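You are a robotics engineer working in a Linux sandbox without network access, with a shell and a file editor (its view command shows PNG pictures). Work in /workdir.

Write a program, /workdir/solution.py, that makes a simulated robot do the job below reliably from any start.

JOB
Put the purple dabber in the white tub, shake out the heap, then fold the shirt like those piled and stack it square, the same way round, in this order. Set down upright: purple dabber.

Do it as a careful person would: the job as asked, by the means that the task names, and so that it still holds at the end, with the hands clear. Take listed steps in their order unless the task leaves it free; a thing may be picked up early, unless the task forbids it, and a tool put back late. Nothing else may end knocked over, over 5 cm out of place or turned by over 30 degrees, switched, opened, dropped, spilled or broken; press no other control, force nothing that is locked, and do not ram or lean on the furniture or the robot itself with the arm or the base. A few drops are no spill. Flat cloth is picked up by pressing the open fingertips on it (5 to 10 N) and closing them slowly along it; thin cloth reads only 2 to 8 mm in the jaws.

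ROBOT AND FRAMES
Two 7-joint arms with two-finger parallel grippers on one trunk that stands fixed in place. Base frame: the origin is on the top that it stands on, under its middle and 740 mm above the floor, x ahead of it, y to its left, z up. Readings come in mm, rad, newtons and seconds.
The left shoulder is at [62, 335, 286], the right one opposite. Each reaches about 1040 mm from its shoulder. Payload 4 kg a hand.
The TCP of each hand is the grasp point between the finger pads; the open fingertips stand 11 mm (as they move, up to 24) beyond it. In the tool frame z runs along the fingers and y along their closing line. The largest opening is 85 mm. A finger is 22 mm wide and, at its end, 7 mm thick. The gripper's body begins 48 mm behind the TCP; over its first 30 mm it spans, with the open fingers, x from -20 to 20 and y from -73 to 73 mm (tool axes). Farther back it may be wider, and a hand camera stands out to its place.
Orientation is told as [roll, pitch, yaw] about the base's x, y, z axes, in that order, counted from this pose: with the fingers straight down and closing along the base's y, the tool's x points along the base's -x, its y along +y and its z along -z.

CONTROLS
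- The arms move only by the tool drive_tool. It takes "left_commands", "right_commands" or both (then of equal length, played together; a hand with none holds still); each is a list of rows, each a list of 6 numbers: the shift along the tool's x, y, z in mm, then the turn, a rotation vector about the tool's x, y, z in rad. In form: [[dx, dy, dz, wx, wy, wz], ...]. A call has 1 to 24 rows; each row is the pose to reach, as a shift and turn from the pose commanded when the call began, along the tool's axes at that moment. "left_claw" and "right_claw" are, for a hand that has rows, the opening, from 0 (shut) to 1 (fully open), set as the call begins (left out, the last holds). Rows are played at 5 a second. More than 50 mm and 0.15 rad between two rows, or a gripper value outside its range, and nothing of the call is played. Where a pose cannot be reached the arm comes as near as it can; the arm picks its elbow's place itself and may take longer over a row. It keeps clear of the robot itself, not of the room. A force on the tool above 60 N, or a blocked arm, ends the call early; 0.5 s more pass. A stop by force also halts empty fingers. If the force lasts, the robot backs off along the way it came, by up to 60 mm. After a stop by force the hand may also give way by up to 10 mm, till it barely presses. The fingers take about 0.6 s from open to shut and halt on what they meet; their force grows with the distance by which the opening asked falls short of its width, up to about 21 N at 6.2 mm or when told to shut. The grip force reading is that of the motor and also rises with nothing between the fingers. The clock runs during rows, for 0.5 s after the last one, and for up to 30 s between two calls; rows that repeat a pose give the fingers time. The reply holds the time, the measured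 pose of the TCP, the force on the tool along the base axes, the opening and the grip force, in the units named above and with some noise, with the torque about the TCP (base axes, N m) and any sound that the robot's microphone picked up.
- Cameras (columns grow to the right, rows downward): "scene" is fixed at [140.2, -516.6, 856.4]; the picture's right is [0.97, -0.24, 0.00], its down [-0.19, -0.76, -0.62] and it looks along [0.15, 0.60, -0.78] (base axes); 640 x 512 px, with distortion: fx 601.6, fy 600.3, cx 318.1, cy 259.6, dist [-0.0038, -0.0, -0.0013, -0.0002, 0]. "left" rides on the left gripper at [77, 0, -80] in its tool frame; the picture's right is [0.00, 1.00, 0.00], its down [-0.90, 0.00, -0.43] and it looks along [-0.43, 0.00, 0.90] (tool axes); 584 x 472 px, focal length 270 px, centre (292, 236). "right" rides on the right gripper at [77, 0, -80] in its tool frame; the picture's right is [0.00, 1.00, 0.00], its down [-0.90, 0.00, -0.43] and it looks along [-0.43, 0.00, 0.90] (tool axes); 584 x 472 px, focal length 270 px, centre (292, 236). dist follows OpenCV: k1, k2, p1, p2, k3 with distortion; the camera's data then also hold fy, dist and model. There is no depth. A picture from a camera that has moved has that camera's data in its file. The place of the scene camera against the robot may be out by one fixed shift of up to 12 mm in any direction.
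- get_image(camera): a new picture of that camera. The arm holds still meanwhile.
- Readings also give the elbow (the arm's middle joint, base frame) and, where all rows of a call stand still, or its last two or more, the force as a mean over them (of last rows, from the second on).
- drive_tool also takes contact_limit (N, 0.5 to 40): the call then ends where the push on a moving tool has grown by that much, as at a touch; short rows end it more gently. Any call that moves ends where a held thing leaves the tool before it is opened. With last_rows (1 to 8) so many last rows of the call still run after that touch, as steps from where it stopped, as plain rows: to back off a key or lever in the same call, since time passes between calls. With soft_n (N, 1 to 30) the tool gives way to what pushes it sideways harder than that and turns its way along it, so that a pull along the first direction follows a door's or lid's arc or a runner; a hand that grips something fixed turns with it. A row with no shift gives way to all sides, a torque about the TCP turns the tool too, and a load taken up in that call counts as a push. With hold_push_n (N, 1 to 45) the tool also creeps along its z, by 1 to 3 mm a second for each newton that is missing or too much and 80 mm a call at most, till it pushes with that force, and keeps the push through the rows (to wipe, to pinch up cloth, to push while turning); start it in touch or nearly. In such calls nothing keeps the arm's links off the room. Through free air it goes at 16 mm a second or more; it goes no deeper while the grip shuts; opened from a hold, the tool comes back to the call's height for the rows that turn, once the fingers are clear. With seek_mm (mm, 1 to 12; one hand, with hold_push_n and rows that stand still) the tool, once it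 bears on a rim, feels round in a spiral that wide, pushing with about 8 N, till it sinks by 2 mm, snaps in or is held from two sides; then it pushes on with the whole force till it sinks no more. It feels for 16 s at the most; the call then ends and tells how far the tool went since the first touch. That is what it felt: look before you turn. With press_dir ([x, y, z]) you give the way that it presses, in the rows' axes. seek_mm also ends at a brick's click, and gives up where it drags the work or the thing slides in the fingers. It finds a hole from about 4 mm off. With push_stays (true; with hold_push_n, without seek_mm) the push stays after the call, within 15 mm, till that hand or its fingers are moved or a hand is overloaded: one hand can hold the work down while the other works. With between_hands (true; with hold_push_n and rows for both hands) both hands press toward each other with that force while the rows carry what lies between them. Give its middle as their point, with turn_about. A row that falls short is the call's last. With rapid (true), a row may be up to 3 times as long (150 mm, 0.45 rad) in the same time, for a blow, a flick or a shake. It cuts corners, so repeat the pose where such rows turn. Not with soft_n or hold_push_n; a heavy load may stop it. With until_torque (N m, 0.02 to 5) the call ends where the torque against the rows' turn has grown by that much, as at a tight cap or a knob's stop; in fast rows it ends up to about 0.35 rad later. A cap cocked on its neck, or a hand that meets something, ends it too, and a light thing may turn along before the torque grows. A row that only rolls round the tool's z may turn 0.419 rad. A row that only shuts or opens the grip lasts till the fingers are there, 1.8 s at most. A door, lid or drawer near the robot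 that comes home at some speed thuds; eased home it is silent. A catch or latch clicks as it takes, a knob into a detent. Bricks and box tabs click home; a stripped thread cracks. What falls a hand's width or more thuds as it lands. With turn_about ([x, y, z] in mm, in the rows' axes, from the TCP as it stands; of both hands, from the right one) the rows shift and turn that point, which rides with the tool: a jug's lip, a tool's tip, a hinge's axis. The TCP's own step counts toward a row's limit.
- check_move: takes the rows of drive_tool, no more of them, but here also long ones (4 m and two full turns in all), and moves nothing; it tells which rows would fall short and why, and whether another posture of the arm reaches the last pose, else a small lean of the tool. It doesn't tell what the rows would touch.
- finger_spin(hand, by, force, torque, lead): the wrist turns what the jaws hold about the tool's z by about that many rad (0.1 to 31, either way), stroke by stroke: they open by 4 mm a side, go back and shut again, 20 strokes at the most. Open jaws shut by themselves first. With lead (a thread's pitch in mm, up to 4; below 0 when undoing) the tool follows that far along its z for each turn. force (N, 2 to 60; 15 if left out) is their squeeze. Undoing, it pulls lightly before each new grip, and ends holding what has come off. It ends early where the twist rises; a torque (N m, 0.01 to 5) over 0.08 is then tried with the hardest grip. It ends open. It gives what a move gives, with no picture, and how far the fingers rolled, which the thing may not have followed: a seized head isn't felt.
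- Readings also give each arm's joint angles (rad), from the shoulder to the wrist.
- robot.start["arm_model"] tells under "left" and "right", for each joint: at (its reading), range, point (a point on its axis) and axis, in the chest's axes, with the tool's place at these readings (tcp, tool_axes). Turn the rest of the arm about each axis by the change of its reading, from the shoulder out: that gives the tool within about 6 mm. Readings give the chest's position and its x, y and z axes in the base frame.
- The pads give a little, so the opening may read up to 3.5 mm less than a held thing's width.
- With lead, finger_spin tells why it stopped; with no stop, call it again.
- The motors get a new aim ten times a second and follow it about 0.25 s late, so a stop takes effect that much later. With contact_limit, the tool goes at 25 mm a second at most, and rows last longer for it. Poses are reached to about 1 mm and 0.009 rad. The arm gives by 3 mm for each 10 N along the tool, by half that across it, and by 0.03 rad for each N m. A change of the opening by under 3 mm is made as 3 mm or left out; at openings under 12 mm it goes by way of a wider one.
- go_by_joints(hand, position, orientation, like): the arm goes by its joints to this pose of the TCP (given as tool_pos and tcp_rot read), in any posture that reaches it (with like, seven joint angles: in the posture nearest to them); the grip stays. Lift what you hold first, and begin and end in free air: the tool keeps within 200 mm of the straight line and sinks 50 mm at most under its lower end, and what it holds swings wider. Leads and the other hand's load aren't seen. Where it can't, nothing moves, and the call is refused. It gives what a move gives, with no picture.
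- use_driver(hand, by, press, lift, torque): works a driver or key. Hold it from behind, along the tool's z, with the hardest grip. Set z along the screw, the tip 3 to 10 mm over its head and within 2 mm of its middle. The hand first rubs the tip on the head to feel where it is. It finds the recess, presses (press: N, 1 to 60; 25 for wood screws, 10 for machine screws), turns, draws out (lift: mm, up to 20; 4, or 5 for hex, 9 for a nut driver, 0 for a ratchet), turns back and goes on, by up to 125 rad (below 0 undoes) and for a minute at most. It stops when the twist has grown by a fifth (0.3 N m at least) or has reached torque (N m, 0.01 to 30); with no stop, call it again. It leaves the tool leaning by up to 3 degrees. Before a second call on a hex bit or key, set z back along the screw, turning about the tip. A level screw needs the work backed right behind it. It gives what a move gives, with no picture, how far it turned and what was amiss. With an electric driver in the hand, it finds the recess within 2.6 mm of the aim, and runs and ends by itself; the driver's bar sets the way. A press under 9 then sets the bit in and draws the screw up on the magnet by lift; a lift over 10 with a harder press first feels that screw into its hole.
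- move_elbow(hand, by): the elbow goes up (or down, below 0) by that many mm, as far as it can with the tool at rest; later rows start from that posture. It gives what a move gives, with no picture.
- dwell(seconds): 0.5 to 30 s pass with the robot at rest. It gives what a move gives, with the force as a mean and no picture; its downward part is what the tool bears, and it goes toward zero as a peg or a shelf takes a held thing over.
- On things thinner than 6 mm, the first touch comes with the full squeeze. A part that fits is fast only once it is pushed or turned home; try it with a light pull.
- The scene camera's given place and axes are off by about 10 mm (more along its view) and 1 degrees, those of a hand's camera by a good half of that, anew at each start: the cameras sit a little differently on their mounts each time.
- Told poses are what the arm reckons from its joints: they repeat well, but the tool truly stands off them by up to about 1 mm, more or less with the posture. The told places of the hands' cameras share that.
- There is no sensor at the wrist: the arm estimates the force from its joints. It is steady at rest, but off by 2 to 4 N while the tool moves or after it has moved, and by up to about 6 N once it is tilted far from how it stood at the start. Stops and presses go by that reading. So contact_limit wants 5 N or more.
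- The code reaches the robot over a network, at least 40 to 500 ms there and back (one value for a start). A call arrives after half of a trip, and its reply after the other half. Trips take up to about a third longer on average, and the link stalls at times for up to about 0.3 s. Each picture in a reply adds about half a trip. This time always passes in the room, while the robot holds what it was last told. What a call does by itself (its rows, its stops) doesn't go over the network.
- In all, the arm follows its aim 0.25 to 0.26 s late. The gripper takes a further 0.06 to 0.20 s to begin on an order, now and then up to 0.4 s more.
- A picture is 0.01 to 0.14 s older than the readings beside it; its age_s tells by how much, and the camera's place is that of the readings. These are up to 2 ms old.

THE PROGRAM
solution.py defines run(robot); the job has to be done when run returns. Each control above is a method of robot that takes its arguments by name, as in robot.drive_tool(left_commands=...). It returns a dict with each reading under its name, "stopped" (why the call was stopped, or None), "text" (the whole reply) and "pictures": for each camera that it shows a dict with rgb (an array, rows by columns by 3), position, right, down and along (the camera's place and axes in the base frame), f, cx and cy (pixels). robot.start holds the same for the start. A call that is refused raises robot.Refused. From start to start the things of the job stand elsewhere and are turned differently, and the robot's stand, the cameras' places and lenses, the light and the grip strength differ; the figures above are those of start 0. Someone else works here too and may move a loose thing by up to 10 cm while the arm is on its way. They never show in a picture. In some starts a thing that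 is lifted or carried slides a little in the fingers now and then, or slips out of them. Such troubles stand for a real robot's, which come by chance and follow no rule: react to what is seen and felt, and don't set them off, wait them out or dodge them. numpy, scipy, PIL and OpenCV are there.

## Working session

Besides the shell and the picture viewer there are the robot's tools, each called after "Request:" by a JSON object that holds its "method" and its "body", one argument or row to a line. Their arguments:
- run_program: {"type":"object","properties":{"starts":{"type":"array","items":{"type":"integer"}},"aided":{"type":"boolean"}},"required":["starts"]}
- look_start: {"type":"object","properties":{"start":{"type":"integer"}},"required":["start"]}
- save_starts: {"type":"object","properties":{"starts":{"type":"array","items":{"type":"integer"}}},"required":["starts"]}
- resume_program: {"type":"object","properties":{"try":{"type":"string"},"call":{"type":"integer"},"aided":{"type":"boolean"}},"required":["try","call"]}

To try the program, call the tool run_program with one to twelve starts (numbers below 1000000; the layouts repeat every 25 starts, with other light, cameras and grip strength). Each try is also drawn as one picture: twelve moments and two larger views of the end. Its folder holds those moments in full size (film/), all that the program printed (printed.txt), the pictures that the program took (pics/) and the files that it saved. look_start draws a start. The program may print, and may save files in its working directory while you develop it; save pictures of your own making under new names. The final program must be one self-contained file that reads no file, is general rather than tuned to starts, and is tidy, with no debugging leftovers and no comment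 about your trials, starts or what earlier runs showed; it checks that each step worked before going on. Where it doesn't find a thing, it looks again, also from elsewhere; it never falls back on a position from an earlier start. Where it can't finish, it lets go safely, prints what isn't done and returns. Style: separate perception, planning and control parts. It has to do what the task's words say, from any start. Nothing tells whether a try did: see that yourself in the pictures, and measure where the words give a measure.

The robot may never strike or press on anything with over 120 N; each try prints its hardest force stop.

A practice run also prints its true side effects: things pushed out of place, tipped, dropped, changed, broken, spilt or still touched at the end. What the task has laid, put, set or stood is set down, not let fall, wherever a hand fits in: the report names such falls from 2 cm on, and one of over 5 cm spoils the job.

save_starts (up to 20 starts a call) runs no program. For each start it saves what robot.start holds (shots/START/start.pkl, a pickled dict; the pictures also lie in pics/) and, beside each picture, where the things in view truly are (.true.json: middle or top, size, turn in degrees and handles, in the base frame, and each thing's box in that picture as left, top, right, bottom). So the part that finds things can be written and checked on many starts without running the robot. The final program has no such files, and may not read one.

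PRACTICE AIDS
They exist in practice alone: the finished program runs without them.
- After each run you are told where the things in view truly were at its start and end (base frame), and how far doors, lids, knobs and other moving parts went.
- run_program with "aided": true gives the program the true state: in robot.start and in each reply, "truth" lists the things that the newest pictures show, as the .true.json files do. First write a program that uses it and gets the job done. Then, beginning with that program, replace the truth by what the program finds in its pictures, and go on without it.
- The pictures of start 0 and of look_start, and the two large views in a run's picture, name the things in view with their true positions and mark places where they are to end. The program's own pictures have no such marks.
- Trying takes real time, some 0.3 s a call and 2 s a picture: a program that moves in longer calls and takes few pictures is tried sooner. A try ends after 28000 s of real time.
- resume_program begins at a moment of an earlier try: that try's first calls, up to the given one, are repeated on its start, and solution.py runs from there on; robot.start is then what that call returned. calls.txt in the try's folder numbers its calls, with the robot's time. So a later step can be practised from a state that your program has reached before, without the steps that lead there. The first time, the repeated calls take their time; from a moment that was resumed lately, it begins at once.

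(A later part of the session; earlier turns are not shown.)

```bash
cd /workdir; cat src/c_plan.py
```

```text
# ----------------------------------------------------------------------------
# Planning
# ----------------------------------------------------------------------------
# A station is a pair of poses, left and right. Its give says how far each pose may be changed
# to suit the arms: in x, y, z, heading, lean across the jaws and lean along the jaws.

FIXED = np.zeros(6)
PINCHING = vec(0, 0, 0, 6, 12, 2)
CARRYING = vec(0, 0, 0, 15, 15, 15)
TRAVELLING = vec(40, 40, 0, 30, 20, 20)
SMOOTHNESS = vec(30, 30, 30, 10, 7, 7)
TRAVEL_HEIGHT = 140.0
SIGHT_ANGLE = 10.5


@dataclass
class Scene:
    """What is known to stand round the shirt; the caution is extra room to keep between the arms."""
    table: Block = None
    tub: Block = None
    other_dabber: Block = None
    pile: Block = None
    caution: float = 0.0

    @property
    def tray(self):
        return self.pile and Block(self.pile.frame, tuple(side + 2 * TRAY_BORDER for side in self.pile.size), self.pile.top)

    @property
    def blocks(self):
        return [block for block in (self.tub, self.other_dabber, self.tray) if block]


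def faults(stations, scene):
    """For each station, how far the arms are out of reach, crossed, or too near anything, in several ways."""
    postures = [Posture(hand, stations[..., k, :]) for k, hand in enumerate(HANDS)]
    spheres = [posture.spheres() for posture in postures]
    excess = [scene.caution - sphere_gap(*spheres), (stations[..., 1, 1] - stations[..., 0, 1] - 40) / 6]
    for posture, (centres, radii) in zip(postures, spheres):
        body, size = centres[..., 1:len(HAND_SPHERES), :], radii[1:len(HAND_SPHERES)]
        room = body[..., 2]
        for block in scene.blocks:
            room = np.minimum(room, np.hypot(np.maximum(block.distance(body), 0), np.maximum(body[..., 2] - block.top, 0)))
        excess += [WRIST_REACH[0] - posture.span, posture.span - WRIST_REACH[1], 4 * (posture.bend - WRIST_BEND),
                   4 * (np.abs(posture.roll) - WRIST_ROLL), -body_gap(posture.hand, centres, radii), (size - room).max(-1),
                   (REAR_LIMIT - posture.rearmost_elbow()) / 2]
    return np.logaddexp(0, np.stack(excess, -1) / 3)


def strain(stations, scene):
    return (faults(stations, scene) ** 2).sum(-1)


def settle(wish, give, scene, chained=True):
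    """Change wished stations, within their give, till they suit the arms. Returns them and their cost."""
    count = len(wish)
    turn = np.tile(np.eye(6), (count, 2, 1, 1))
    turn[..., 4:, 4:] = np.stack([np.moveaxis(unit(wish[..., 3] + side), 0, -1) for side in (0, 90)], -2)
    moves = np.zeros((count, 12, 2, 6))
    moves[:, :6, 0], moves[:, 6:, 1] = np.moveaxis(turn * np.broadcast_to(give, wish.shape)[..., None], 1, 0)
    change = linalg.block_diag(*(moves / SMOOTHNESS).reshape(count, 12, 12).transpose(0, 2, 1))
    steps = (change[12:] - change[:-12]) * chained
    stiffness = np.eye(12 * count) + steps.T @ steps
    nudges = 0.02 * np.concatenate([np.zeros((count, 1, 2, 6)), moves], 1)
    x, best = np.zeros(12 * count), (np.inf, wish)
    for _ in range(16):
        stations = wish + np.einsum("nv,nvhp->nhp", x.reshape(count, 12), moves)
        found = faults(stations[:, None] + nudges, scene)
        cost = x @ stiffness @ x + (found[:, 0] ** 2).sum()
        best = min(best, (cost, stations), key=lambda item: item[0])
        slopes = (found[:, 1:] - found[:, :1]) / 0.02
        step = linalg.solve(stiffness + linalg.block_diag(*(slopes @ slopes.transpose(0, 2, 1))),
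                            stiffness @ x + np.einsum("nvf,nf->nv", slopes, found[:, 0]).ravel(), assume_a="pos")
        if np.abs(step).max() < 0.02:
            break
        x -= 0.7 * np.clip(step, -1, 1)
    return best[1], best[0]


def blend(points, spacing):
    """Rows between given ones, so that no column changes by more than its spacing; without the first row."""
    rows = []
    for a, b in zip(points[:-1], points[1:]):
        count = max(1, int(np.ceil((np.abs(b - a) / spacing).max())))
        rows += list(np.linspace(a, b, count + 1)[1:])
    return np.array(rows)


def lifted(station, z):
    """The station with both hands at least this high."""
    station = np.array(station)
    station[..., 2] = np.maximum(station[..., 2], z)
    return station


def plan_travel(start, goal, scene):
    """A way for both hands through free air."""
    way = blend([start, lifted(start, TRAVEL_HEIGHT), lifted(goal, TRAVEL_HEIGHT), goal], vec(70, 70, 150, 35, 15, 15))
    give = np.tile(TRAVELLING, (len(way), 2, 1))
    give[0], give[-2], give[-1] = CARRYING, CARRYING, FIXED
    return settle(np.concatenate([start[None], way]), np.concatenate([give[-1:], give]), scene)[0][1:]


def resting_pose(hand, work, heading):
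    """Where a hand waits while the other one is busy at a given place."""
    side = 1 if hand == "left" else -1
    place = vec(400, side * np.clip(side * work[1] + 380, -50, 750))
    arm = bearing(place - SHOULDER[hand][:2])
    return pose(place, 200, np.clip(heading, arm - 120, arm + 120))


def alone(hand, poses, now, work):
    """Stations with one hand at these poses and the other one out of its way."""
    k = HANDS.index(hand)
    stations = np.zeros(np.shape(poses)[:-1] + (2, 6))
    stations[..., k, :], stations[..., 1 - k, :] = poses, resting_pose(HANDS[1 - k], work, now[1 - k, 3])
    return stations


def turning_cost(stations, now):
    return (((stations[..., 3] - now[:, 3]) / 90) ** 2).sum(-1)


def plan_look(now, target, z, distance, headings, scene):
    """The hand and the station for a picture of a place from above, in the middle of what the fingers leave free."""
    sight = vec(-np.sin(np.radians(SIGHT_ANGLE)), 0, np.cos(np.radians(SIGHT_ANGLE)))
    options = []
    for hand in HANDS:
        toward = unit(bearing(SHOULDER[hand][:2] - target))
        choices = [(heading + turns, slant) for heading in headings for turns in (-360, 0, 360) for slant in range(-15, 46, 5)]
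        poses = np.array([pose((0, 0), 0, heading, slant * toward - SIGHT_ANGLE * unit(heading)) for heading, slant in choices])
        tcp, axes = tool_frames(poses)
        poses[:, :3] = at_height(target, z) - tcp - axes @ (CAMERA_IN_TOOL + distance * sight)
        stations = alone(hand, poses, now, target)
        costs = strain(stations, scene) + (np.array(choices)[:, 1] / 8) ** 2 + turning_cost(stations, now)
        options.append((costs.min(), hand, stations[costs.argmin()]))
    return min(options, key=lambda option: option[0])[1:]


# The dabber

KNOB_GRIP_HEIGHT, KNOB_HEIGHT, LYING_DROOP = 25.0, 44.0, 9.0


@dataclass
class Transfer:
    """One hand's poses for taking the dabber and for setting it down."""
    hand: str
    take: np.ndarray
    put: np.ndarray


def best_transfer(now, takes, puts, costs, scene):
    """Of pairs of poses with given costs, the pair and the hand that suit the arms best."""
    options = []
    for k, hand in enumerate(HANDS):
        cost = costs + ((puts[:, 3] - takes[:, 3]) / 90) ** 2 + ((takes[:, 3] - now[k, 3]) / 90) ** 2
        for poses in (takes, lifted(takes, TRAVEL_HEIGHT), lifted((takes + puts) / 2, 60), lifted(puts, TRAVEL_HEIGHT), puts):
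            cost = cost + strain(alone(hand, poses, now, poses[0, :2]), scene)
        options.append((cost.min(), Transfer(hand, takes[cost.argmin()], puts[cost.argmin()])))
    return min(options, key=lambda option: option[0])[1]


def plan_into_tub(now, dabber, scene):
    """Move the standing dabber into the tub, away from the one that is there and with room for the jaws."""
    goal, away = scene.tub.place, scene.tub.frame.heading
    if scene.other_dabber:
        away = bearing(goal - scene.other_dabber.place)
        goal = goal + np.clip(56 - length(goal - scene.other_dabber.place), 0, 26) * unit(away)
    choices = list(itertools.product(range(-270, 271, 15), away + np.arange(-360, 361, 180), range(-30, 31, 10)))
    takes = np.array([pose(dabber.place, KNOB_GRIP_HEIGHT, first, lean * unit(first)) for first, _, lean in choices])
    puts = np.array([pose(goal, KNOB_GRIP_HEIGHT + TUB_FLOOR, last, lean * unit(last)) for _, last, lean in choices])
    return best_transfer(now, takes, puts, (np.array(choices)[:, 2] / 10) ** 2, scene)


def plan_righting(now, dabber, goal, scene):
    """Take the lying dabber by its knob and stand it at the goal; where the hand has no room to lean, lay it there."""
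    in_tub = scene.tub.distance(dabber.place) < 0
    cramped = min(block.distance(dabber.place + 30 * unit(dabber.lying)) for block in scene.blocks) < 25 or in_tub
    takes, puts, costs = [], [], []
    for turn, swing, lean in itertools.product(range(-540, 541, 180), range(-180, 181, 30), (0,) if cramped else (0, 44, 55)):
        heading, tip = dabber.lying + turn, np.radians(lean)
        place = dabber.place + (KNOB_HEIGHT - DABBER_HEIGHT / 2 - 11 * np.sin(tip)) * unit(dabber.lying)
        z = 2 + FINGER_WIDTH / 2 * np.sin(tip)
        takes.append(pose(place, z + TUB_FLOOR * in_tub, heading, lean * unit(dabber.lying)))
        z, after = (KNOB_HEIGHT - 11 * np.sin(tip), lean - 90 - LYING_DROOP) if lean else (z, 0)
        puts.append(pose(goal, z, heading + swing, after * unit(dabber.lying + swing)))
        costs.append(0 if lean else 12)
    return best_transfer(now, np.array(takes), np.array(puts), np.array(costs), scene)


def plan_low_way(transfer, blocks):
    """Poses from taking to just over the place of setting down, no higher than the things in the way call for."""
    way = blend([transfer.take, transfer.put], vec(30, 30, 30, 15, 8, 8))
    way = np.vstack([transfer.take, way])
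    tops = np.max([np.where(block.distance(way) < 32, block.top, 0) for block in blocks], 0)
    tipped = length(transfer.take[4:] - transfer.put[4:]) > 60
    way[:, 2] += ndimage.maximum_filter1d(tops, 3) + (35 if tipped else 10)
    return way


# The shirt

HANG_HEIGHT, SLEEVE_SPAN, HEM_INSET = 500.0, 455.0, 20.0
HEM_SPAN = HEM_WIDTH - 2 * HEM_INSET + 3
FOLD_LINE, PACKET_TOP = 90.0, 20.0
# Outlines that must lie on the free table, from the hem toward the collar.
SHORT_LAY = [(a, t) for a in np.linspace(25, 325, 9) for t in (-175, -90, 0, 90, 175)]
FLAT_LAY = ([(a, t) for a in np.linspace(0, 400, 11) for t in (-160, -80, 0, 80, 160)]
            + [(a, t) for a in (260, 320, 380) for t in (-200, 200)] + [(435, t) for t in (-70, 0, 70)])
ACROSS_THE_FRONT = [side + turn for side in (-90, 90) for turn in range(-30, 31, 10)]


@dataclass
class Pinch:
    """A place on the cloth and the direction in which the jaws close on it."""
    place: np.ndarray
    jaws: float


def bar(middle, z, facing, span, lean=0.0):
    """Two hands that hold an edge of cloth between them, as [x, y, z, facing, span, lean].

    The facing is across the edge. The lean tips the bodies of both hands that way.
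    """
    return vec(middle[0], middle[1], z, facing, span, lean)


def bar_between(port, starboard):
    """The bar between two pinches, with the first on the left of its facing."""
    line = port.place - starboard.place
    return bar((port.place + starboard.place) / 2, 0, bearing(line) - 90, length(line))


@dataclass
class Hold:
    """Whether the left hand is on the left of a bar's facing (1) or on its right (-1), and how the hands are turned."""
    side: int
    turns: np.ndarray

    def line(self, facing):
        """The direction from the right hand to the left one; it is never that of crossed arms, -90."""
        return 90 + wrap(facing + 90 * self.side - 90)

    def stations(self, bars):
        """Stations along a row of bars, from the first one on."""
        bars = np.array(bars)
        bars[:, 3] = self.line(bars[:, 3])
        bars = np.vstack([bars[:1], *([blend(bars, vec(70, 70, 90, 20, 120, 20))] if len(bars) > 1 else [])])
        return np.array([[pose((x, y) + end * span / 2 * unit(line), z, line + turn, lean * unit(line - 90 * self.side))
                          for end, turn in zip((1, -1), self.turns)] for x, y, z, line, span, lean in bars])


def plan_hold(now, port, starboard, bars, scene):
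    """The best way for the two hands to take two pinches and follow the bars: hold, first station and cost."""
    bars = [bar_between(port, starboard), *bars]
    options = []
    for side in (1, -1):
        line = Hold(side, np.zeros(2)).line(bars[0][3])
        first = vec(*[wrap(pinch.jaws + 90 - line) for pinch in (port, starboard)[::side]])
        for extra in itertools.product((-360, -180, 0, 180), repeat=2):
            hold = Hold(side, first + extra)
            wish = np.array([hold.stations([b])[0] for b in bars])
            rolls = np.abs([Posture(hand, wish[:, k]).roll for k, hand in enumerate(HANDS)])
            crossed = (wish[:, 1, 1] - wish[:, 0, 1]).max() > 150
            if rolls[:, 0].max() < WRIST_ROLL + 15 and rolls.max() < WRIST_ROLL + 70 and not crossed:
                give = np.array([PINCHING] + [CARRYING] * (len(bars) - 1))[:, None]
                stations, cost = settle(wish, give, scene, chained=False)
                options.append((hold, stations[0], cost + 0.3 * turning_cost(wish[0], now)))
    return min(options, key=lambda option: option[2], default=(None, None, np.inf))


def plan_carry(now, hold, bars, scene):
    """Stations from the present one, which is at the first bar, along the other bars."""
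    wish = hold.stations(bars)
    wish[..., 3:] += (now - wish[0])[:, 3:] * (0.7 ** np.arange(len(wish)))[:, None, None]
    give = np.tile(CARRYING, (len(wish), 2, 1))
    give[0] = FIXED
    return settle(wish, give, scene)[0][1:]


def standing_on(station, z, opening):
    """The station at which the lowest edges of the fingertips, at this opening, are at a given height."""
    station = np.array(station)
    lean = np.radians(station[:, 4:])
    across = np.abs((lean * unit(station[:, 3]).T).sum(-1))
    drawn_in = finger_reach(0.0) - finger_reach(opening)
    station[:, :2] -= drawn_in * lean
    station[:, 2] = z + FINGER_WIDTH / 2 * np.sin(across) - drawn_in * np.cos(length(lean))
    return station


def free_room(places, scene):
    """How far places on the table are from where cloth may not lie."""
    return np.minimum.reduce([scene.tub.distance(places) - 15, scene.tray.distance(places) + 12,
                              10 - scene.table.distance(places), length(places) - 70, places[..., 0] - 30,
                              *[length(places - SHOULDER[hand][:2]) - 70 for hand in HANDS]])


def free_places(scene, footprint, headings, worked, count):
    """Frames at which a footprint lies clear of everything and the worked places are in easy reach, with their costs."""
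    places = grid((-200, 900), (-1300, 1300), 10)
    room = free_room(places, scene)
    origins = grid((50, 620), (-700, 701), 10).reshape(-1, 2)
    options = []
    for heading in headings:
        axes = Frame(vec(0, 0), heading).axes
        covered = (origins[:, None] + np.array(footprint) @ axes - places[0, 0]) / 10
        clear = ndimage.map_coordinates(room, [covered[..., 0], covered[..., 1]], order=1, mode="nearest").min(1)
        hands = origins[:, None] + np.array(worked) @ axes
        far = np.maximum(*[length(hands - SHOULDER[hand][:2]) for hand in HANDS])
        cost = (np.maximum(0, 35 - clear) / 7) ** 2 + ((np.maximum(0, far - 560) / 70) ** 2).sum(1)
        cost += ((np.maximum(0, 230 - hands[..., 0]) / 60) ** 2).sum(1)
        options.append((cost.min(), Frame(origins[cost.argmin()], heading)))
    return sorted(options, key=lambda option: option[0])[:count]


@dataclass
class Hang:
    """How to take the shirt, the bars up to where it hangs, and where it is to be laid."""
    cost: float
    hold: Hold
    station: np.ndarray
    way: list
    place: Frame


def corner_pinches(corners):
    return [Pinch(corner.place - 13 * unit(corner.outward), corner.outward + 90) for corner in corners]


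def hem_pinches(frame, width):
    """Pinches on both corners of the hem, such that their bar faces away from the shirt."""
    return [Pinch(frame.world((0.85 * HEM_INSET, side * (width / 2 - 0.85 * HEM_INSET))), frame.heading - 45 * side)
            for side in (-1, 1)]


def short_lay(place, span):
    """Bars that hang a shirt by two corners over a place and lay its lower part out behind them."""
    narrow = min(span, 300)
    return [bar(place.world((a, 0)), z, place.heading, width, lean) for a, z, width, lean in (
        (20, HANG_HEIGHT - 20, span, 0), (20, 365, span, 0), (110, 250, span, 0), (235, 140, (span + narrow) / 2, 0),
        (285, 55, narrow, 10))]


def plan_corner_hang(now, pinches, scene):
    """Take the shirt by two corners and lay it toward the facing of their bar."""
    start = bar_between(*pinches)
    headings = 15 * np.round(start[3] / 15) + np.arange(-90, 91, 15)
    options = []
    for cost, place in free_places(scene, SHORT_LAY, headings, [(60, 0), (285, 0)], 7):
        lay = short_lay(place, max(start[4], 380))
        way = [start, bar(start[:2], 130, start[3], start[4] + 20),
               bar((2 * start[:2] + lay[0][:2]) / 3, HANG_HEIGHT - 40, start[3], max(start[4], 300)), lay[0]]
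        hold, station, effort = plan_hold(now, *pinches, way[2:] + lay[-2:], scene)
        effort += plan_hold(now, *hem_pinches(Frame(place.world((60, 0)), place.heading), HEM_WIDTH), [], scene)[2]
        options.append(Hang(cost + effort / 3, hold, station, way, place))
    return min(options, key=lambda option: option.cost)


def flat_lay(place, span=HEM_SPAN):
    """Bars that hang a shirt by its hem and lay it out flat from the collar on."""
    return [bar(place.world((a, 0)), z, place.heading + 180, span, lean) for a, z, lean in (
        (412, HANG_HEIGHT + 20, 0), (412, 420, 0), (272, 235, 0), (142, 105, 15), (22, 25, 30))]


def plan_hem_hang(now, pinches, scene):
    """Take the shirt by its hem and lay it across the robot's front, where the hands can turn it to suit the pile."""
    start = bar_between(*pinches)
    span = min(start[4], HEM_SPAN)
    options = []
    for cost, place in free_places(scene, FLAT_LAY, ACROSS_THE_FRONT, [(20, 0), (200, 0), (410, 0)], 8):
        lay = flat_lay(place, span)
        way = [start, bar(start[:2] - 30 * unit(start[3]), 60, start[3], span),
               bar(start[:2] - 170 * unit(start[3]), HANG_HEIGHT, start[3], span), lay[0]]
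        hold, station, effort = plan_hold(now, *pinches, way[2:] + lay[-1:], scene)
        later = half_line_pinches(place, 200, (-FOLD_LINE, FOLD_LINE))
        lift, stack = stack_bars(bar_between(*later), scene.pile)
        effort += plan_hold(now, *later, lift[-1:] + stack[-1:], scene)[2]
        options.append(Hang(cost + effort / 3, hold, station, way, place))
    return min(options, key=lambda option: option.cost)


def plan_put_down(now, hand, scene):
    """Stations at which one hand lifts the shirt clear and draws it out on the free table."""
    k = HANDS.index(hand)
    options = []
    for cost, place in free_places(scene, FLAT_LAY, ACROSS_THE_FRONT, [(20, 0), (410, 0)], 4):
        way = [now[k], lifted(now[k], HANG_HEIGHT + 60)]
        for along, z in ((400, HANG_HEIGHT + 60), (400, 480), (30, 30)):
            spot = place.world((along, 0))
            way.append(pose(spot, z, bearing(spot - SHOULDER[hand][:2])))
        wish = np.array([now, *[alone(hand, row, now, row) for row in way[1:]]])
        wish = np.concatenate([now[None], blend(wish, vec(70, 70, 90, 25, 15, 15))])
        give = np.tile(TRAVELLING, (len(wish), 2, 1))
        give[0] = FIXED
        stations, effort = settle(wish, give, scene)
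        options.append((cost + effort / 10, stations[1:], place))
    return min(options, key=lambda option: option[0])[1:]


def fold_line_pinches(frame, outline, side):
    """Pinches at both ends of a fold line, such that their bar faces the side that is to go under."""
    pinches = [Pinch(frame.world((outline.ends(frame, [side * across])[end][0] + inset, side * across)), frame.heading + 90)
               for end, across, inset in ((0, FOLD_LINE + 1, 24), (1, FOLD_LINE - 5, -22))]
    return pinches[::side]


def fold_under_bars(start):
    """Bars that peel a fold line up, till the side and its sleeve hang free, and lay it back with them underneath."""
    middle, facing, span = start[:2], start[3], start[4] + 3
    return [bar(middle + out * unit(facing), z, facing, span, lean) for out, z, lean in (
        (-10, 25, 0), (-163, 175, 0), (-110, 115, 5), (-30, 45, 20), (10, 14, 25))]


def half_line_pinches(strip, along, sides):
    return [Pinch(strip.world((along, across)), strip.heading) for across in (sides[0] + 18, sides[1] - 18)]


def stack_bars(start, pile):
    """Bars that lift a strip at its half line, so that it hangs folded, and bars that lay it on the pile."""
    middle, facing, span, size = start[:2], start[3], start[4] + 2, pile.size[0]
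    lift = [bar(middle - back * unit(facing), z, facing, span)
            for back, z in ((10, 25), (size - 30, size - 15), (size - 30, pile.top + size + 35))]
    lay = [bar(pile.frame.world((size / 2 - 5 - back, 0)), pile.top + z, pile.frame.heading, span, lean) for back, z, lean in (
        (size + 5, size + 35, 0), (size + 5, size - 5, 0), (120, 125, 12), (40, 50, 28), (0, PACKET_TOP, 30))]
    return lift, lay
```

```bash
cd /workdir; cat src/d_act.py src/e_job.py dev/log.py
```

```text
# ----------------------------------------------------------------------------
# Control
# ----------------------------------------------------------------------------

class Interrupted(Exception):
    """A move did not go as planned; the step has to be looked at again."""


class Rig:
    """The two arms and their cameras."""

    def __init__(self, robot, scene):
        self.robot, self.scene, self.readings = robot, scene, robot.start
        self.now = self.measured()
        self.openings = np.full(2, FULL_OPENING)
        self.shifts = {}

    def measured(self):
        frames = [(vec(*self.readings[hand + "_tool_pos"]),
                   Rotation.from_euler("xyz", self.readings[hand + "_tcp_rot"]).as_matrix() @ TOOL_AT_ZERO) for hand in HANDS]
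        return np.array([pose_of(hand, *frame) for hand, frame in zip(HANDS, frames)])

    def widths(self):
        return vec(*[self.readings[hand + "_grip_width"] for hand in HANDS])

    def holding(self):
        return (self.openings == 0) & (self.widths() > 0.6)

    def swing_to(self, hand, goal):
        """Bring one arm by its joints to a pose, with the elbow up."""
        posture = Posture(hand, goal)
        self.readings = self.robot.go_by_joints(
            hand=hand, position=posture.tcp.tolist(), like=posture.joints(),
            orientation=Rotation.from_matrix(posture.axes @ TOOL_AT_ZERO).as_euler("xyz").tolist())
        self.now = self.measured()

    def raise_elbows(self):
        """Bring elbows that have strayed back to where the plans take them to be."""
        for hand, row in zip(HANDS, self.now):
            astray = Posture(hand, row).elbow - self.readings[hand + "_elbow"]
            if length(astray) > 70:
                self.readings = self.robot.move_elbow(hand=hand, by=float(max(astray[2], 0) + 10))

    def rows_to(self, stations, step):
        """Stations at the spacing of the robot's rows."""
        rows, stations = [], np.concatenate([self.now[None], stations])
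        for a, b in zip(stations[:-1], stations[1:]):
            turn = np.radians(np.abs(b[:, 3] - a[:, 3]) + length(b[:, 4:] - a[:, 4:]))
            count = max(1, np.ceil(length(b[:, :3] - a[:, :3]).max() / step), np.ceil(turn.max() / 0.135))
            rows += list(np.linspace(a, b, int(count) + 1)[1:])
        return np.array(rows)

    def drive(self, stations, opening=None, step=45.0, **options):
        """Move both hands through stations. With a contact limit, returns whether they met something."""
        rows = self.rows_to(stations, step)
        if opening is not None:
            self.openings = np.broadcast_to(opening, 2).astype(float)
            options.update({hand + "_claw": float(width / FULL_OPENING) for hand, width in zip(HANDS, self.openings)})
        for part in np.array_split(rows, (len(rows) + 23) // 24):
            (places, axes), (place, frame) = tool_frames(part), tool_frames(self.now)
            for k, hand in enumerate(HANDS):
                turns = Rotation.from_matrix(frame[k].T @ axes[:, k]).as_rotvec()
                options[hand + "_commands"] = np.c_[(places[:, k] - place[k]) @ frame[k], turns].tolist()
            self.readings = self.robot.drive_tool(**options)
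            self.now, stopped = part[-1], self.readings["stopped"]
            short = "out of reach" in self.readings["text"] or length(self.measured()[:, :3] - self.now[:, :3]).max() > 15
            if stopped or short:
                self.now = self.measured()
                if stopped and "contact_limit" in options and "left the tool" not in stopped:
                    return True
                self.scene.caution = min(self.scene.caution + 12 * ("other arm" in self.readings["text"]), 36)
                raise Interrupted(stopped or "an arm fell short of its pose")
        return False

    def set_jaws(self, opening):
        self.drive([self.now], opening)

    def travel(self, goal, opening=None):
        """Move the empty hands to a station; where they are held up, plan the rest of the way anew."""
        for tries_left in (2, 1, 0):
            way = plan_travel(self.now, goal, self.scene)
            try:
                for part in np.array_split(way, (len(way) + 5) // 6):
                    self.drive(part, opening)
                    self.raise_elbows()
                return
            except Interrupted:
                if not tries_left:
                    raise
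                self.raise_elbows()

    def picture(self, hand):
        picture = self.robot.get_image(camera=hand)["pictures"][hand]
        if self.shifts.get(hand) is None and self.widths()[HANDS.index(hand)] > FULL_OPENING - 1:
            self.shifts[hand] = camera_shift(picture)
        other = 1 - HANDS.index(hand)
        parts = [*map(column, HANDS), (MAST_SPHERES[:, :3], MAST_SPHERES[:, 3]), Posture(HANDS[other], self.now[other]).spheres()]
        return View(picture, np.zeros(3) if self.shifts.get(hand) is None else self.shifts[hand], parts)

    def look(self, target, z, distance, headings):
        """A view of a place from above, with empty hands."""
        hand, station = plan_look(self.now, target, z, distance, headings, self.scene)
        self.travel(station, FULL_OPENING)
        return self.picture(hand)

    def pinch(self, station, opening, z):
        """Press the open fingertips of both hands on the cloth and shut them."""
        if station is None:
            raise Interrupted("the hands cannot take the shirt there")
        self.travel(standing_on(station, z + 90, opening), opening)
        for deeper in (0, 1.5):
            self.drive([standing_on(station, z + height, opening) for height in (15, -deeper)], opening)
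            self.set_jaws(0)
            if self.holding().all():
                return
            self.set_jaws(opening)
        raise Interrupted("a pinch took no cloth")

    def carry(self, hold, bars, **options):
        """Move the pinched cloth along bars."""
        met = self.drive(plan_carry(self.now, hold, bars, self.scene), **options)
        if not self.holding().all():
            raise Interrupted("the cloth slipped out of a hand")
        return met

    def let_go(self, opening):
        self.set_jaws(np.maximum(opening, self.openings))
        self.drive([lifted(self.now, np.minimum(self.now[:, 2] + 70, TRAVEL_HEIGHT + 40))])


class Job:
    """The steps of the job; each looks before it acts and checks what came of it."""

    def __init__(self, robot):
        self.scene = Scene()
        self.rig = Rig(robot, self.scene)
        self.dabber = self.shirt = None

    # Finding things

    def locate(self, name, find, guess, z, distance, headings=range(-180, 180, 30)):
        """Look at a thing from above: where it should be, and failing that all over the table."""
        search = [vec(340, y) for y in (0, -560, 560, -250, 250)]
        aim, sightings = guess, 0
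        while aim is not None or search:
            if aim is None:
                thing = find(self.rig.look(search.pop(0), 0, 560, (0,)))
            else:
                thing = find(self.rig.look(aim, z, distance, headings))
                sightings += thing is not None
                if thing and (sightings > 2 or not thing.cut and length(thing.place - aim) < distance / 4):
                    return thing
                distance = min(distance * 1.15, 620) if thing and thing.cut else distance
            aim = thing and thing.place
        raise Unfinished(f"the {name} was not found")

    def survey(self):
        for hand, y in zip(HANDS, (300, -300)):
            self.rig.swing_to(hand, pose((400, y), 396, 0))
        views = [self.rig.picture(hand) for hand in HANDS]
        self.scene.table = find_table(views)

        def first(name, find, z, distance):
            seen = sorted(filter(None, map(find, views)), key=lambda thing: thing.cut)
            return seen[0] if seen else self.locate(name, find, None, z, distance)

        self.scene.pile = first("pile", find_pile, PILE_HEIGHT, 380)
        self.shirt = first("shirt", lambda view: find_shirt(view, 20), 0, 420)
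        self.scene.tub = first("tub", find_tub, TUB_HEIGHT, 300)
        self.dabber = first("purple dabber", find_dabber, 25, 260)
        if self.scene.pile.cut:
            self.see_pile()

    def see_tub(self):
        """Look at the tub and return the view."""
        scene, views = self.scene, []

        def find(view):
            views.append(view)
            return find_tub(view, scene.tub.place) or find_tub(view)

        scene.tub = self.locate("tub", find, scene.tub.place, TUB_HEIGHT, 280)
        scene.other_dabber = find_in_tub(views[-1], scene.tub)
        return views[-1]

    def see_pile(self):
        self.scene.pile = self.locate("pile", find_pile, self.scene.pile.place, PILE_HEIGHT, 360)

    def see_shirt(self, guess, heading, z, distance):
        headings = [wrap(heading + turn) for turn in (0, 90, 180, 270)]
        self.shirt = self.locate("shirt", lambda view: find_shirt(view, z), guess, z, distance, headings)

    # The dabber

    def put_dabber_in_tub(self):
        scene, free_spot = self.scene, self.dabber.place
        for _ in range(8):
            try:
                seen = find_dabber(self.see_tub())
                if seen and seen.lying is None and scene.tub.distance(seen.place) < 3 - DABBER_WIDTH / 2:
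                    return
                self.dabber = self.locate("purple dabber", find_dabber, (seen or self.dabber).place, 25, 240)
                if self.dabber.lying is None:
                    self.move_dabber(plan_into_tub(self.rig.now, self.dabber, scene))
                else:
                    self.move_dabber(plan_righting(self.rig.now, self.dabber, free_spot, scene))
            except Interrupted as trouble:
                log('trouble', trouble)
                self.rig.let_go(50)
        raise Unfinished("the purple dabber does not stand in the tub")

    def move_dabber(self, transfer):
        rig, hand, k = self.rig, transfer.hand, HANDS.index(transfer.hand)
        jaws = np.arange(2) == k

        def stations(*poses):
            return [alone(hand, row, rig.now, row) for row in poses]

        def set_down(goal):
            for limit in (6, 12):
                if rig.now[k, 2] > goal[2] + 2:
                    rig.drive(stations(goal - pose((0, 0), 2, 0)), step=4, contact_limit=limit)
            self.dabber = Dabber(goal[:2])
            rig.let_go(np.where(jaws, 44, FULL_OPENING))

        # It may have been moved while the hand came, so the hand goes down only when it is still right below.
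        rig.travel(*stations(lifted(transfer.take, DABBER_HEIGHT + 20)), FULL_OPENING)
        seen = find_dabber(rig.picture(hand))
        if seen is None or length(seen.place - self.dabber.place) > 8:
            self.dabber = seen or self.dabber
            raise Interrupted("the dabber is not under the hand")
        transfer.take[:2] += seen.place - self.dabber.place
        rig.set_jaws(np.where(jaws, 60 if self.dabber.lying is None else 46, FULL_OPENING))
        rig.drive(stations(transfer.take), step=6, contact_limit=12)
        rig.set_jaws(np.where(jaws, 0, FULL_OPENING))
        if not 12 < rig.widths()[k] < DABBER_WIDTH + 4:
            raise Interrupted("the dabber is not in the jaws")
        way = plan_low_way(transfer, [*self.scene.blocks, self.shirt.block(HEAP_HEIGHT)])
        try:
            rig.drive(stations(*way), step=30)
        finally:
            self.dabber = Dabber(rig.now[k, :2])
        if self.scene.tub.distance(transfer.put) < 0 and not shows_tub(rig.picture(hand), self.scene.tub):
            rig.drive(stations(*lifted(way[::-1], way[-1, 2] + 8)), step=30)
            set_down(transfer.take)
        else:
            set_down(transfer.put)

    # The shirt

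    def stretch_and_shake(self, hang, span):
        """Draw the hands apart till the cloth is taut, up to a given span, and shake it. Returns the span."""
        rig, start = self.rig, hang.way[-1]
        rig.carry(hang.hold, hang.way)
        if span > start[4] + 3:
            taut = rig.carry(hang.hold, [start, bar(start[:2], start[2], start[3], span)], contact_limit=7)
            span = length(rig.now[0, :2] - rig.now[1, :2]) - 8 * taut
        rig.raise_elbows()
        bars = [bar(start[:2], start[2] - dip, start[3], span) for dip in (0, 0, 90)]
        high, low = plan_carry(rig.now, hang.hold, bars, self.scene)[[0, -1]]
        rig.drive([low, high, low, high, high], step=140, rapid=True)
        return span

    def hang_by_corners(self, corners):
        """Lift the shirt by two corners, shake it and lay its lower part out. Returns the heading of the lay."""
        rig = self.rig
        hang = plan_corner_hang(rig.now, corner_pinches(corners), self.scene)
        rig.pinch(hang.station, 42, 0)
        span = self.stretch_and_shake(hang, max(SLEEVE_SPAN, hang.way[-1][4]))
        rig.carry(hang.hold, short_lay(hang.place, span - 6))
        rig.let_go(42)
        self.see_shirt(hang.place.world((180, 0)), hang.place.heading, 3, 500)
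        return hang.place.heading

    def hang_by_hem(self, corners):
        """Lift the shirt by its hem, shake it and lay it flat. Returns the heading from its hem to its collar."""
        rig = self.rig
        hang = plan_hem_hang(rig.now, hem_pinches(hem_frame(*corners), length(corners[0].place - corners[1].place)), self.scene)
        rig.pinch(hang.station, 36, 0)
        rig.carry(hang.hold, flat_lay(hang.place, self.stretch_and_shake(hang, HEM_SPAN)))
        rig.let_go(42)
        self.see_shirt(hang.place.world((210, 0)), hang.place.heading, 3, 560)
        return hang.place.heading

    def put_down(self):
        """After a mishap, get the shirt out of the hands and onto the free table, and look at it."""
        rig, place = self.rig, self.shirt.place
        if rig.holding().any() and rig.now[:, 2].max() > 50:
            k = int(np.argmax(rig.widths() * rig.holding()))
            rig.set_jaws(np.where(np.arange(2) == k, 0, 42))
            way, lay = plan_put_down(rig.now, HANDS[k], self.scene)
            try:
                rig.drive(way)
                place = lay.world((230, 0))
            except Interrupted:
                place = rig.now[k, :2]
        rig.let_go(42)
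        self.see_shirt(place, 0, 5, 560)

    def shake_out(self):
        """Get the shirt to lie flat with its print up; returns the frame at its hem."""
        heading, by_hem = None, False
        for _ in range(5):
            *corners, misfit = find_hem(self.shirt, heading)
            log('hem', corners, misfit, 'roof', self.shirt.roof, 'area', self.shirt.area)
            try:
                if by_hem and misfit < 14:
                    frame = align(self.shirt, hem_frame(*corners), 230)
                    report(self.shirt, frame)
                    if self.shirt.roof is not None:
                        return frame
                    heading, by_hem = self.hang_by_corners(shoulders(self.shirt, frame)), False
                elif misfit < 22:
                    heading, by_hem = self.hang_by_hem(corners), True
                else:
                    pair = sorted(far_corners(self.shirt)[0], key=lambda corner: -corner.place[1])
                    heading, by_hem = self.hang_by_corners(pair), False
            except Interrupted as trouble:
                log('trouble', trouble)
                self.put_down()
                heading, by_hem = None, False
        raise Unfinished("the shirt does not lie flat")

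    def fold_under(self, frame, side):
        """Fold one side of the shirt, the left (1) or the right (-1), under its middle."""
        rig = self.rig
        pinches = fold_line_pinches(frame, self.shirt, side)
        start = bar_between(*pinches)
        bars = fold_under_bars(start)
        hold, station, _ = plan_hold(rig.now, *pinches, bars[1::3], self.scene)
        rig.pinch(station, 36, 0)
        rig.carry(hold, [start, *bars], step=32)
        rig.let_go(40)

    def fold_sides(self, frame):
        self.fold_under(frame, 1)
        self.see_shirt(frame.world((215, -50)), frame.heading, 4, 560)
        frame = align(self.shirt, frame, 380, (0, 1), -FOLD_LINE)
        report(self.shirt, frame)
        self.fold_under(frame, -1)
        self.see_pile()
        self.see_shirt(frame.world((215, 0)), frame.heading, 8, 540)
        frame = align(self.shirt, frame, 380)
        report(self.shirt, frame)
        return frame

    def stack(self, strip):
        rig, pile = self.rig, self.scene.pile
        along = strip.local(self.shirt.points)[:, 0].max() - pile.size[0] - 8
        pinches = half_line_pinches(strip, along, np.ravel(self.shirt.sides(strip, vec(along))))
        start = bar_between(*pinches)
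        lift, lay = stack_bars(start, pile)
        hold, station, _ = plan_hold(rig.now, *pinches, lift[-1:] + lay[::2], self.scene)
        rig.pinch(station, 38, 0.5)
        rig.carry(hold, [start, *lift, lay[0]], step=38)
        peek(self)
        rig.carry(hold, lay, step=30)
        rig.let_go(47)
        self.see_shirt(pile.place, pile.frame.heading, PILE_HEIGHT + 20, 420)
        report(self.shirt, Frame(pile.frame.world((pile.size[0] / 2, 0)), pile.frame.heading + 180))

    def fold_and_stack(self):
        self.see_shirt(self.shirt.place, 0, 8, 340)
        for _ in range(2):
            frame = self.shake_out()
            try:
                return self.stack(self.fold_sides(frame))
            except Interrupted as trouble:
                log('trouble', trouble)
                self.put_down()


def run(robot):
    job = Job(robot)
    job.survey()
    log('survey', job.scene, job.dabber, job.shirt.place)
    job.put_dabber_in_tub()
    job.fold_and_stack()


# ---- development logging ----
import time, json, builtins, traceback
np.set_printoptions(precision=0, suppress=True, linewidth=200)
_LOG = open('log.txt', 'w'); _T = time.time(); _C = time.process_time()
def log(*a):
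    _LOG.write(' '.join(map(str, a)) + '\n'); _LOG.flush()
def _dev(rep, h):
    p = pose_of(h, vec(*rep[h + "_tool_pos"]), Rotation.from_euler("xyz", rep[h + "_tcp_rot"]).as_matrix() @ TOOL_AT_ZERO)
    _RAW.write(json.dumps([h] + [list(map(float, rep[h + k])) for k in ('_tool_pos', '_tcp_rot', '_elbow', '_joint angles')]) + '\n'); _RAW.flush()
    return length(Posture(h, p).elbow - rep[h + '_elbow'])
_RAW = open('raw.txt', 'w')
def peek(job): job.rig.robot.get_image(camera='scene')
class _Spy:
    def __init__(s, robot): s.r = robot; s.Refused = robot.Refused; s.n = 0; s.start = robot.start
    def __getattr__(s, name):
        def call(**kw):
            s.n += 1
            rep = getattr(s.r, name)(**kw)
            who = '<'.join(f.name for f in traceback.extract_stack()[-2:-6:-1] if f.name not in ('drive', 'call'))
            if 'left_tool_pos' in rep:
                g = lambda v: ' '.join(f'{x:.0f}' for x in v)
                extra = [l for l in rep['text'].split('\n') if not l.startswith(('left_', 'right_', 'chest', 'clock', 'left joints', 'right joints'))]
                log(f"#{s.n} {who} t={rep['clock']} ({time.time()-_T:.0f}s cpu {time.process_time()-_C:.0f}) " + ' '.join(
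                    f"{h[0].upper()}({g(rep[h+'_tool_pos'])}) w{rep[h+'_grip_width']} F({g(rep[h+'_force'])}) e{_dev(rep, h):.0f}" for h in HANDS), rep['stopped'] or '', extra or '')
            else:
                log(f"#{s.n} {who} {name} {kw}")
                for t in rep.get('truth') or []:
                    if t.get('name', '').startswith('yellow'): log('   truth', {k: v for k, v in t.items() if k not in ('name', 'box')}.__repr__().replace('.0', ''))
            return rep
        return call
_run = run
def run(robot):
    spy = _Spy(robot)
    if 'left_tool_pos' not in robot.start: spy.start = spy.dwell(seconds=0.5)
    try: _run(spy)
    except Exception: log(traceback.format_exc()); builtins.print(traceback.format_exc().splitlines()[-1])
def report(o, frame):
    st = np.arange(10, 450, 30.0); st = st[st < frame.local(o.points)[:, 0].max()]
    log('frame', frame, 'area', round(o.area), 'cut', o.cut, 'roof', None if o.roof is None else frame.local(o.roof))
    log('   sides', *o.sides(frame, st)); log('   ends', *o.ends(frame, np.arange(-90, 91, 15)))
def _tell(name):
    f = globals()[name]
    def g(*a, **k):
        t = time.process_time(); r = f(*a, **k)
        log(f'  {name} {time.process_time()-t:.1f}s ->', ' '.join(repr(r).split()).replace('np.float64','').replace('array','')[:700]); return r
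    globals()[name] = g
for _n in ('plan_into_tub', 'plan_righting', 'shows_tub', 'plan_corner_hang', 'plan_hem_hang', 'find_dabber', 'find_tub', 'find_pile', 'camera_shift'): _tell(_n)
```

```bash
cd /workdir; for s in 0 1 7 14; do echo "=== $s"; tail -n 32 runs/026_start$s/log.txt | cut -c1-330; done
```

```text
=== 0
    ~~~~~~~~~~^^^^
  File "solution.py", line 1098, in let_go
    self.drive([lifted(self.now, np.minimum(self.now[:, 2] + 70, TRAVEL_HEIGHT + 40))])
    ~~~~~~~~~~^^^^^^^^^^^^^^^^^^^^^^^^^^^^^^^^^^^^^^^^^^^^^^^^^^^^^^^^^^^^^^^^^^^^^^^^^
  File "solution.py", line 1042, in drive
    raise Interrupted(stopped or "an arm fell short of its pose")
<run_path>.Interrupted: an arm fell short of its pose

During handling of the above exception, another exception occurred:

Traceback (most recent call last):
  File "solution.py", line 1385, in run
    try: _run(spy)
         ~~~~^^^^^
  File "solution.py", line 1348, in run
    job.fold_and_stack()
    ~~~~~~~~~~~~~~~~~~^^
  File "solution.py", line 1335, in fold_and_stack
    frame = self.shake_out()
  File "solution.py", line 1290, in shake_out
    self.put_down()
    ~~~~~~~~~~~~~^^
  File "solution.py", line 1267, in put_down
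    rig.let_go(42)
    ~~~~~~~~~~^^^^
  File "solution.py", line 1098, in let_go
    self.drive([lifted(self.now, np.minimum(self.now[:, 2] + 70, TRAVEL_HEIGHT + 40))])
    ~~~~~~~~~~^^^^^^^^^^^^^^^^^^^^^^^^^^^^^^^^^^^^^^^^^^^^^^^^^^^^^^^^^^^^^^^^^^^^^^^^^
  File "solution.py", line 1042, in drive
    raise Interrupted(stopped or "an arm fell short of its pose")
<run_path>.Interrupted: an arm fell short of its pose

=== 1
  find_tub 0.2s -> Block(frame=Frame(origin=([ 458., -304.]), heading=20), size=(115.0, 115.0), top=40.0, cut=np.False_)
  find_dabber 0.1s -> Dabber(place=([ 468., -310.]), lying=None, cut=False)
#22 travel<look<locate t=52.5 (89s cpu 3) L(270 -83 238) w85.2 F(0 0 0) e34 R(402 -458 227) w84.8 F(1 -0 -1) e5  
#23 travel<look<locate t=54.3 (93s cpu 3) L(146 -237 252) w85.2 F(0 0 0) e34 R(401 -644 223) w84.8 F(1 -2 -0) e4  ['left hand out of reach, approached as far as the arm can: row 6 (row 6: the arm would meet the other arm; short by 7.0 mm and 0.0 rad)']
#24 travel<look<locate t=56.1 (96s cpu 3) L(145 -238 252) w85.2 F(-1 -0 0) e34 R(399 -644 224) w84.8 F(2 -1 1) e4  ['left hand out of reach, approached as far as the arm can: row 2 (row 2: the arm would meet the other arm; short by 7.0 mm and 0.0 rad)']
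#25 travel<look<locate t=57.4 (99s cpu 3) L(142 -242 254) w85.2 F(-1 -1 0) e35 R(400 -644 224) w84.8 F(0 -1 2) e4  ['left hand out of reach, approached as far as the arm can: row 3 (row 3: the arm would meet the other arm; short by 2.0 mm and 0.07 rad)']
Traceback (most recent call last):
  File "solution.py", line 1385, in run
    try: _run(spy)
         ~~~~^^^^^
  File "solution.py", line 1348, in run
    job.fold_and_stack()
    ~~~~~~~~~~~~~~~~~~^^
  File "solution.py", line 1333, in fold_and_stack
    self.see_shirt(self.shirt.place, 0, 8, 340)
    ~~~~~~~~~~~~~~^^^^^^^^^^^^^^^^^^^^^^^^^^^^^
  File "solution.py", line 1161, in see_shirt
    self.shirt = self.locate("shirt", lambda view: find_shirt(view, z), guess, z, distance, headings)
                 ~~~~~~~~~~~^^^^^^^^^^^^^^^^^^^^^^^^^^^^^^^^^^^^^^^^^^^^^^^^^^^^^^^^^^^^^^^^^^^^^^^^^
  File "solution.py", line 1119, in locate
    thing = find(self.rig.look(aim, z, distance, headings))
                 ~~~~~~~~~~~~~^^^^^^^^^^^^^^^^^^^^^^^^^^^^
  File "solution.py", line 1073, in look
    self.travel(station, FULL_OPENING)
    ~~~~~~~~~~~^^^^^^^^^^^^^^^^^^^^^^^
  File "solution.py", line 1054, in travel
    self.drive(part, opening)
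    ~~~~~~~~~~^^^^^^^^^^^^^^^
  File "solution.py", line 1042, in drive
    raise Interrupted(stopped or "an arm fell short of its pose")
<run_path>.Interrupted: an arm fell short of its pose

=== 7
    ~~~~~~~~~~~^^^^^^^^^^^^^^^^^^^^^^^
  File "solution.py", line 1054, in travel
    self.drive(part, opening)
    ~~~~~~~~~~^^^^^^^^^^^^^^^
  File "solution.py", line 1042, in drive
    raise Interrupted(stopped or "an arm fell short of its pose")
<run_path>.Interrupted: an arm fell short of its pose

During handling of the above exception, another exception occurred:

Traceback (most recent call last):
  File "solution.py", line 1385, in run
    try: _run(spy)
         ~~~~^^^^^
  File "solution.py", line 1348, in run
    job.fold_and_stack()
    ~~~~~~~~~~~~~~~~~~^^
  File "solution.py", line 1335, in fold_and_stack
    frame = self.shake_out()
  File "solution.py", line 1290, in shake_out
    self.put_down()
    ~~~~~~~~~~~~~^^
  File "solution.py", line 1267, in put_down
    rig.let_go(42)
    ~~~~~~~~~~^^^^
  File "solution.py", line 1098, in let_go
    self.drive([lifted(self.now, np.minimum(self.now[:, 2] + 70, TRAVEL_HEIGHT + 40))])
    ~~~~~~~~~~^^^^^^^^^^^^^^^^^^^^^^^^^^^^^^^^^^^^^^^^^^^^^^^^^^^^^^^^^^^^^^^^^^^^^^^^^
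  File "solution.py", line 1042, in drive
    raise Interrupted(stopped or "an arm fell short of its pose")
<run_path>.Interrupted: an arm fell short of its pose

=== 14
    ~~~~~~~~~~^^^^
  File "solution.py", line 1098, in let_go
    self.drive([lifted(self.now, np.minimum(self.now[:, 2] + 70, TRAVEL_HEIGHT + 40))])
    ~~~~~~~~~~^^^^^^^^^^^^^^^^^^^^^^^^^^^^^^^^^^^^^^^^^^^^^^^^^^^^^^^^^^^^^^^^^^^^^^^^^
  File "solution.py", line 1042, in drive
    raise Interrupted(stopped or "an arm fell short of its pose")
<run_path>.Interrupted: an arm fell short of its pose

During handling of the above exception, another exception occurred:

Traceback (most recent call last):
  File "solution.py", line 1385, in run
    try: _run(spy)
         ~~~~^^^^^
  File "solution.py", line 1348, in run
    job.fold_and_stack()
    ~~~~~~~~~~~~~~~~~~^^
  File "solution.py", line 1335, in fold_and_stack
    frame = self.shake_out()
  File "solution.py", line 1290, in shake_out
    self.put_down()
    ~~~~~~~~~~~~~^^
  File "solution.py", line 1267, in put_down
    rig.let_go(42)
    ~~~~~~~~~~^^^^
  File "solution.py", line 1098, in let_go
    self.drive([lifted(self.now, np.minimum(self.now[:, 2] + 70, TRAVEL_HEIGHT + 40))])
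    ~~~~~~~~~~^^^^^^^^^^^^^^^^^^^^^^^^^^^^^^^^^^^^^^^^^^^^^^^^^^^^^^^^^^^^^^^^^^^^^^^^^
  File "solution.py", line 1042, in drive
    raise Interrupted(stopped or "an arm fell short of its pose")
<run_path>.Interrupted: an arm fell short of its pose
```

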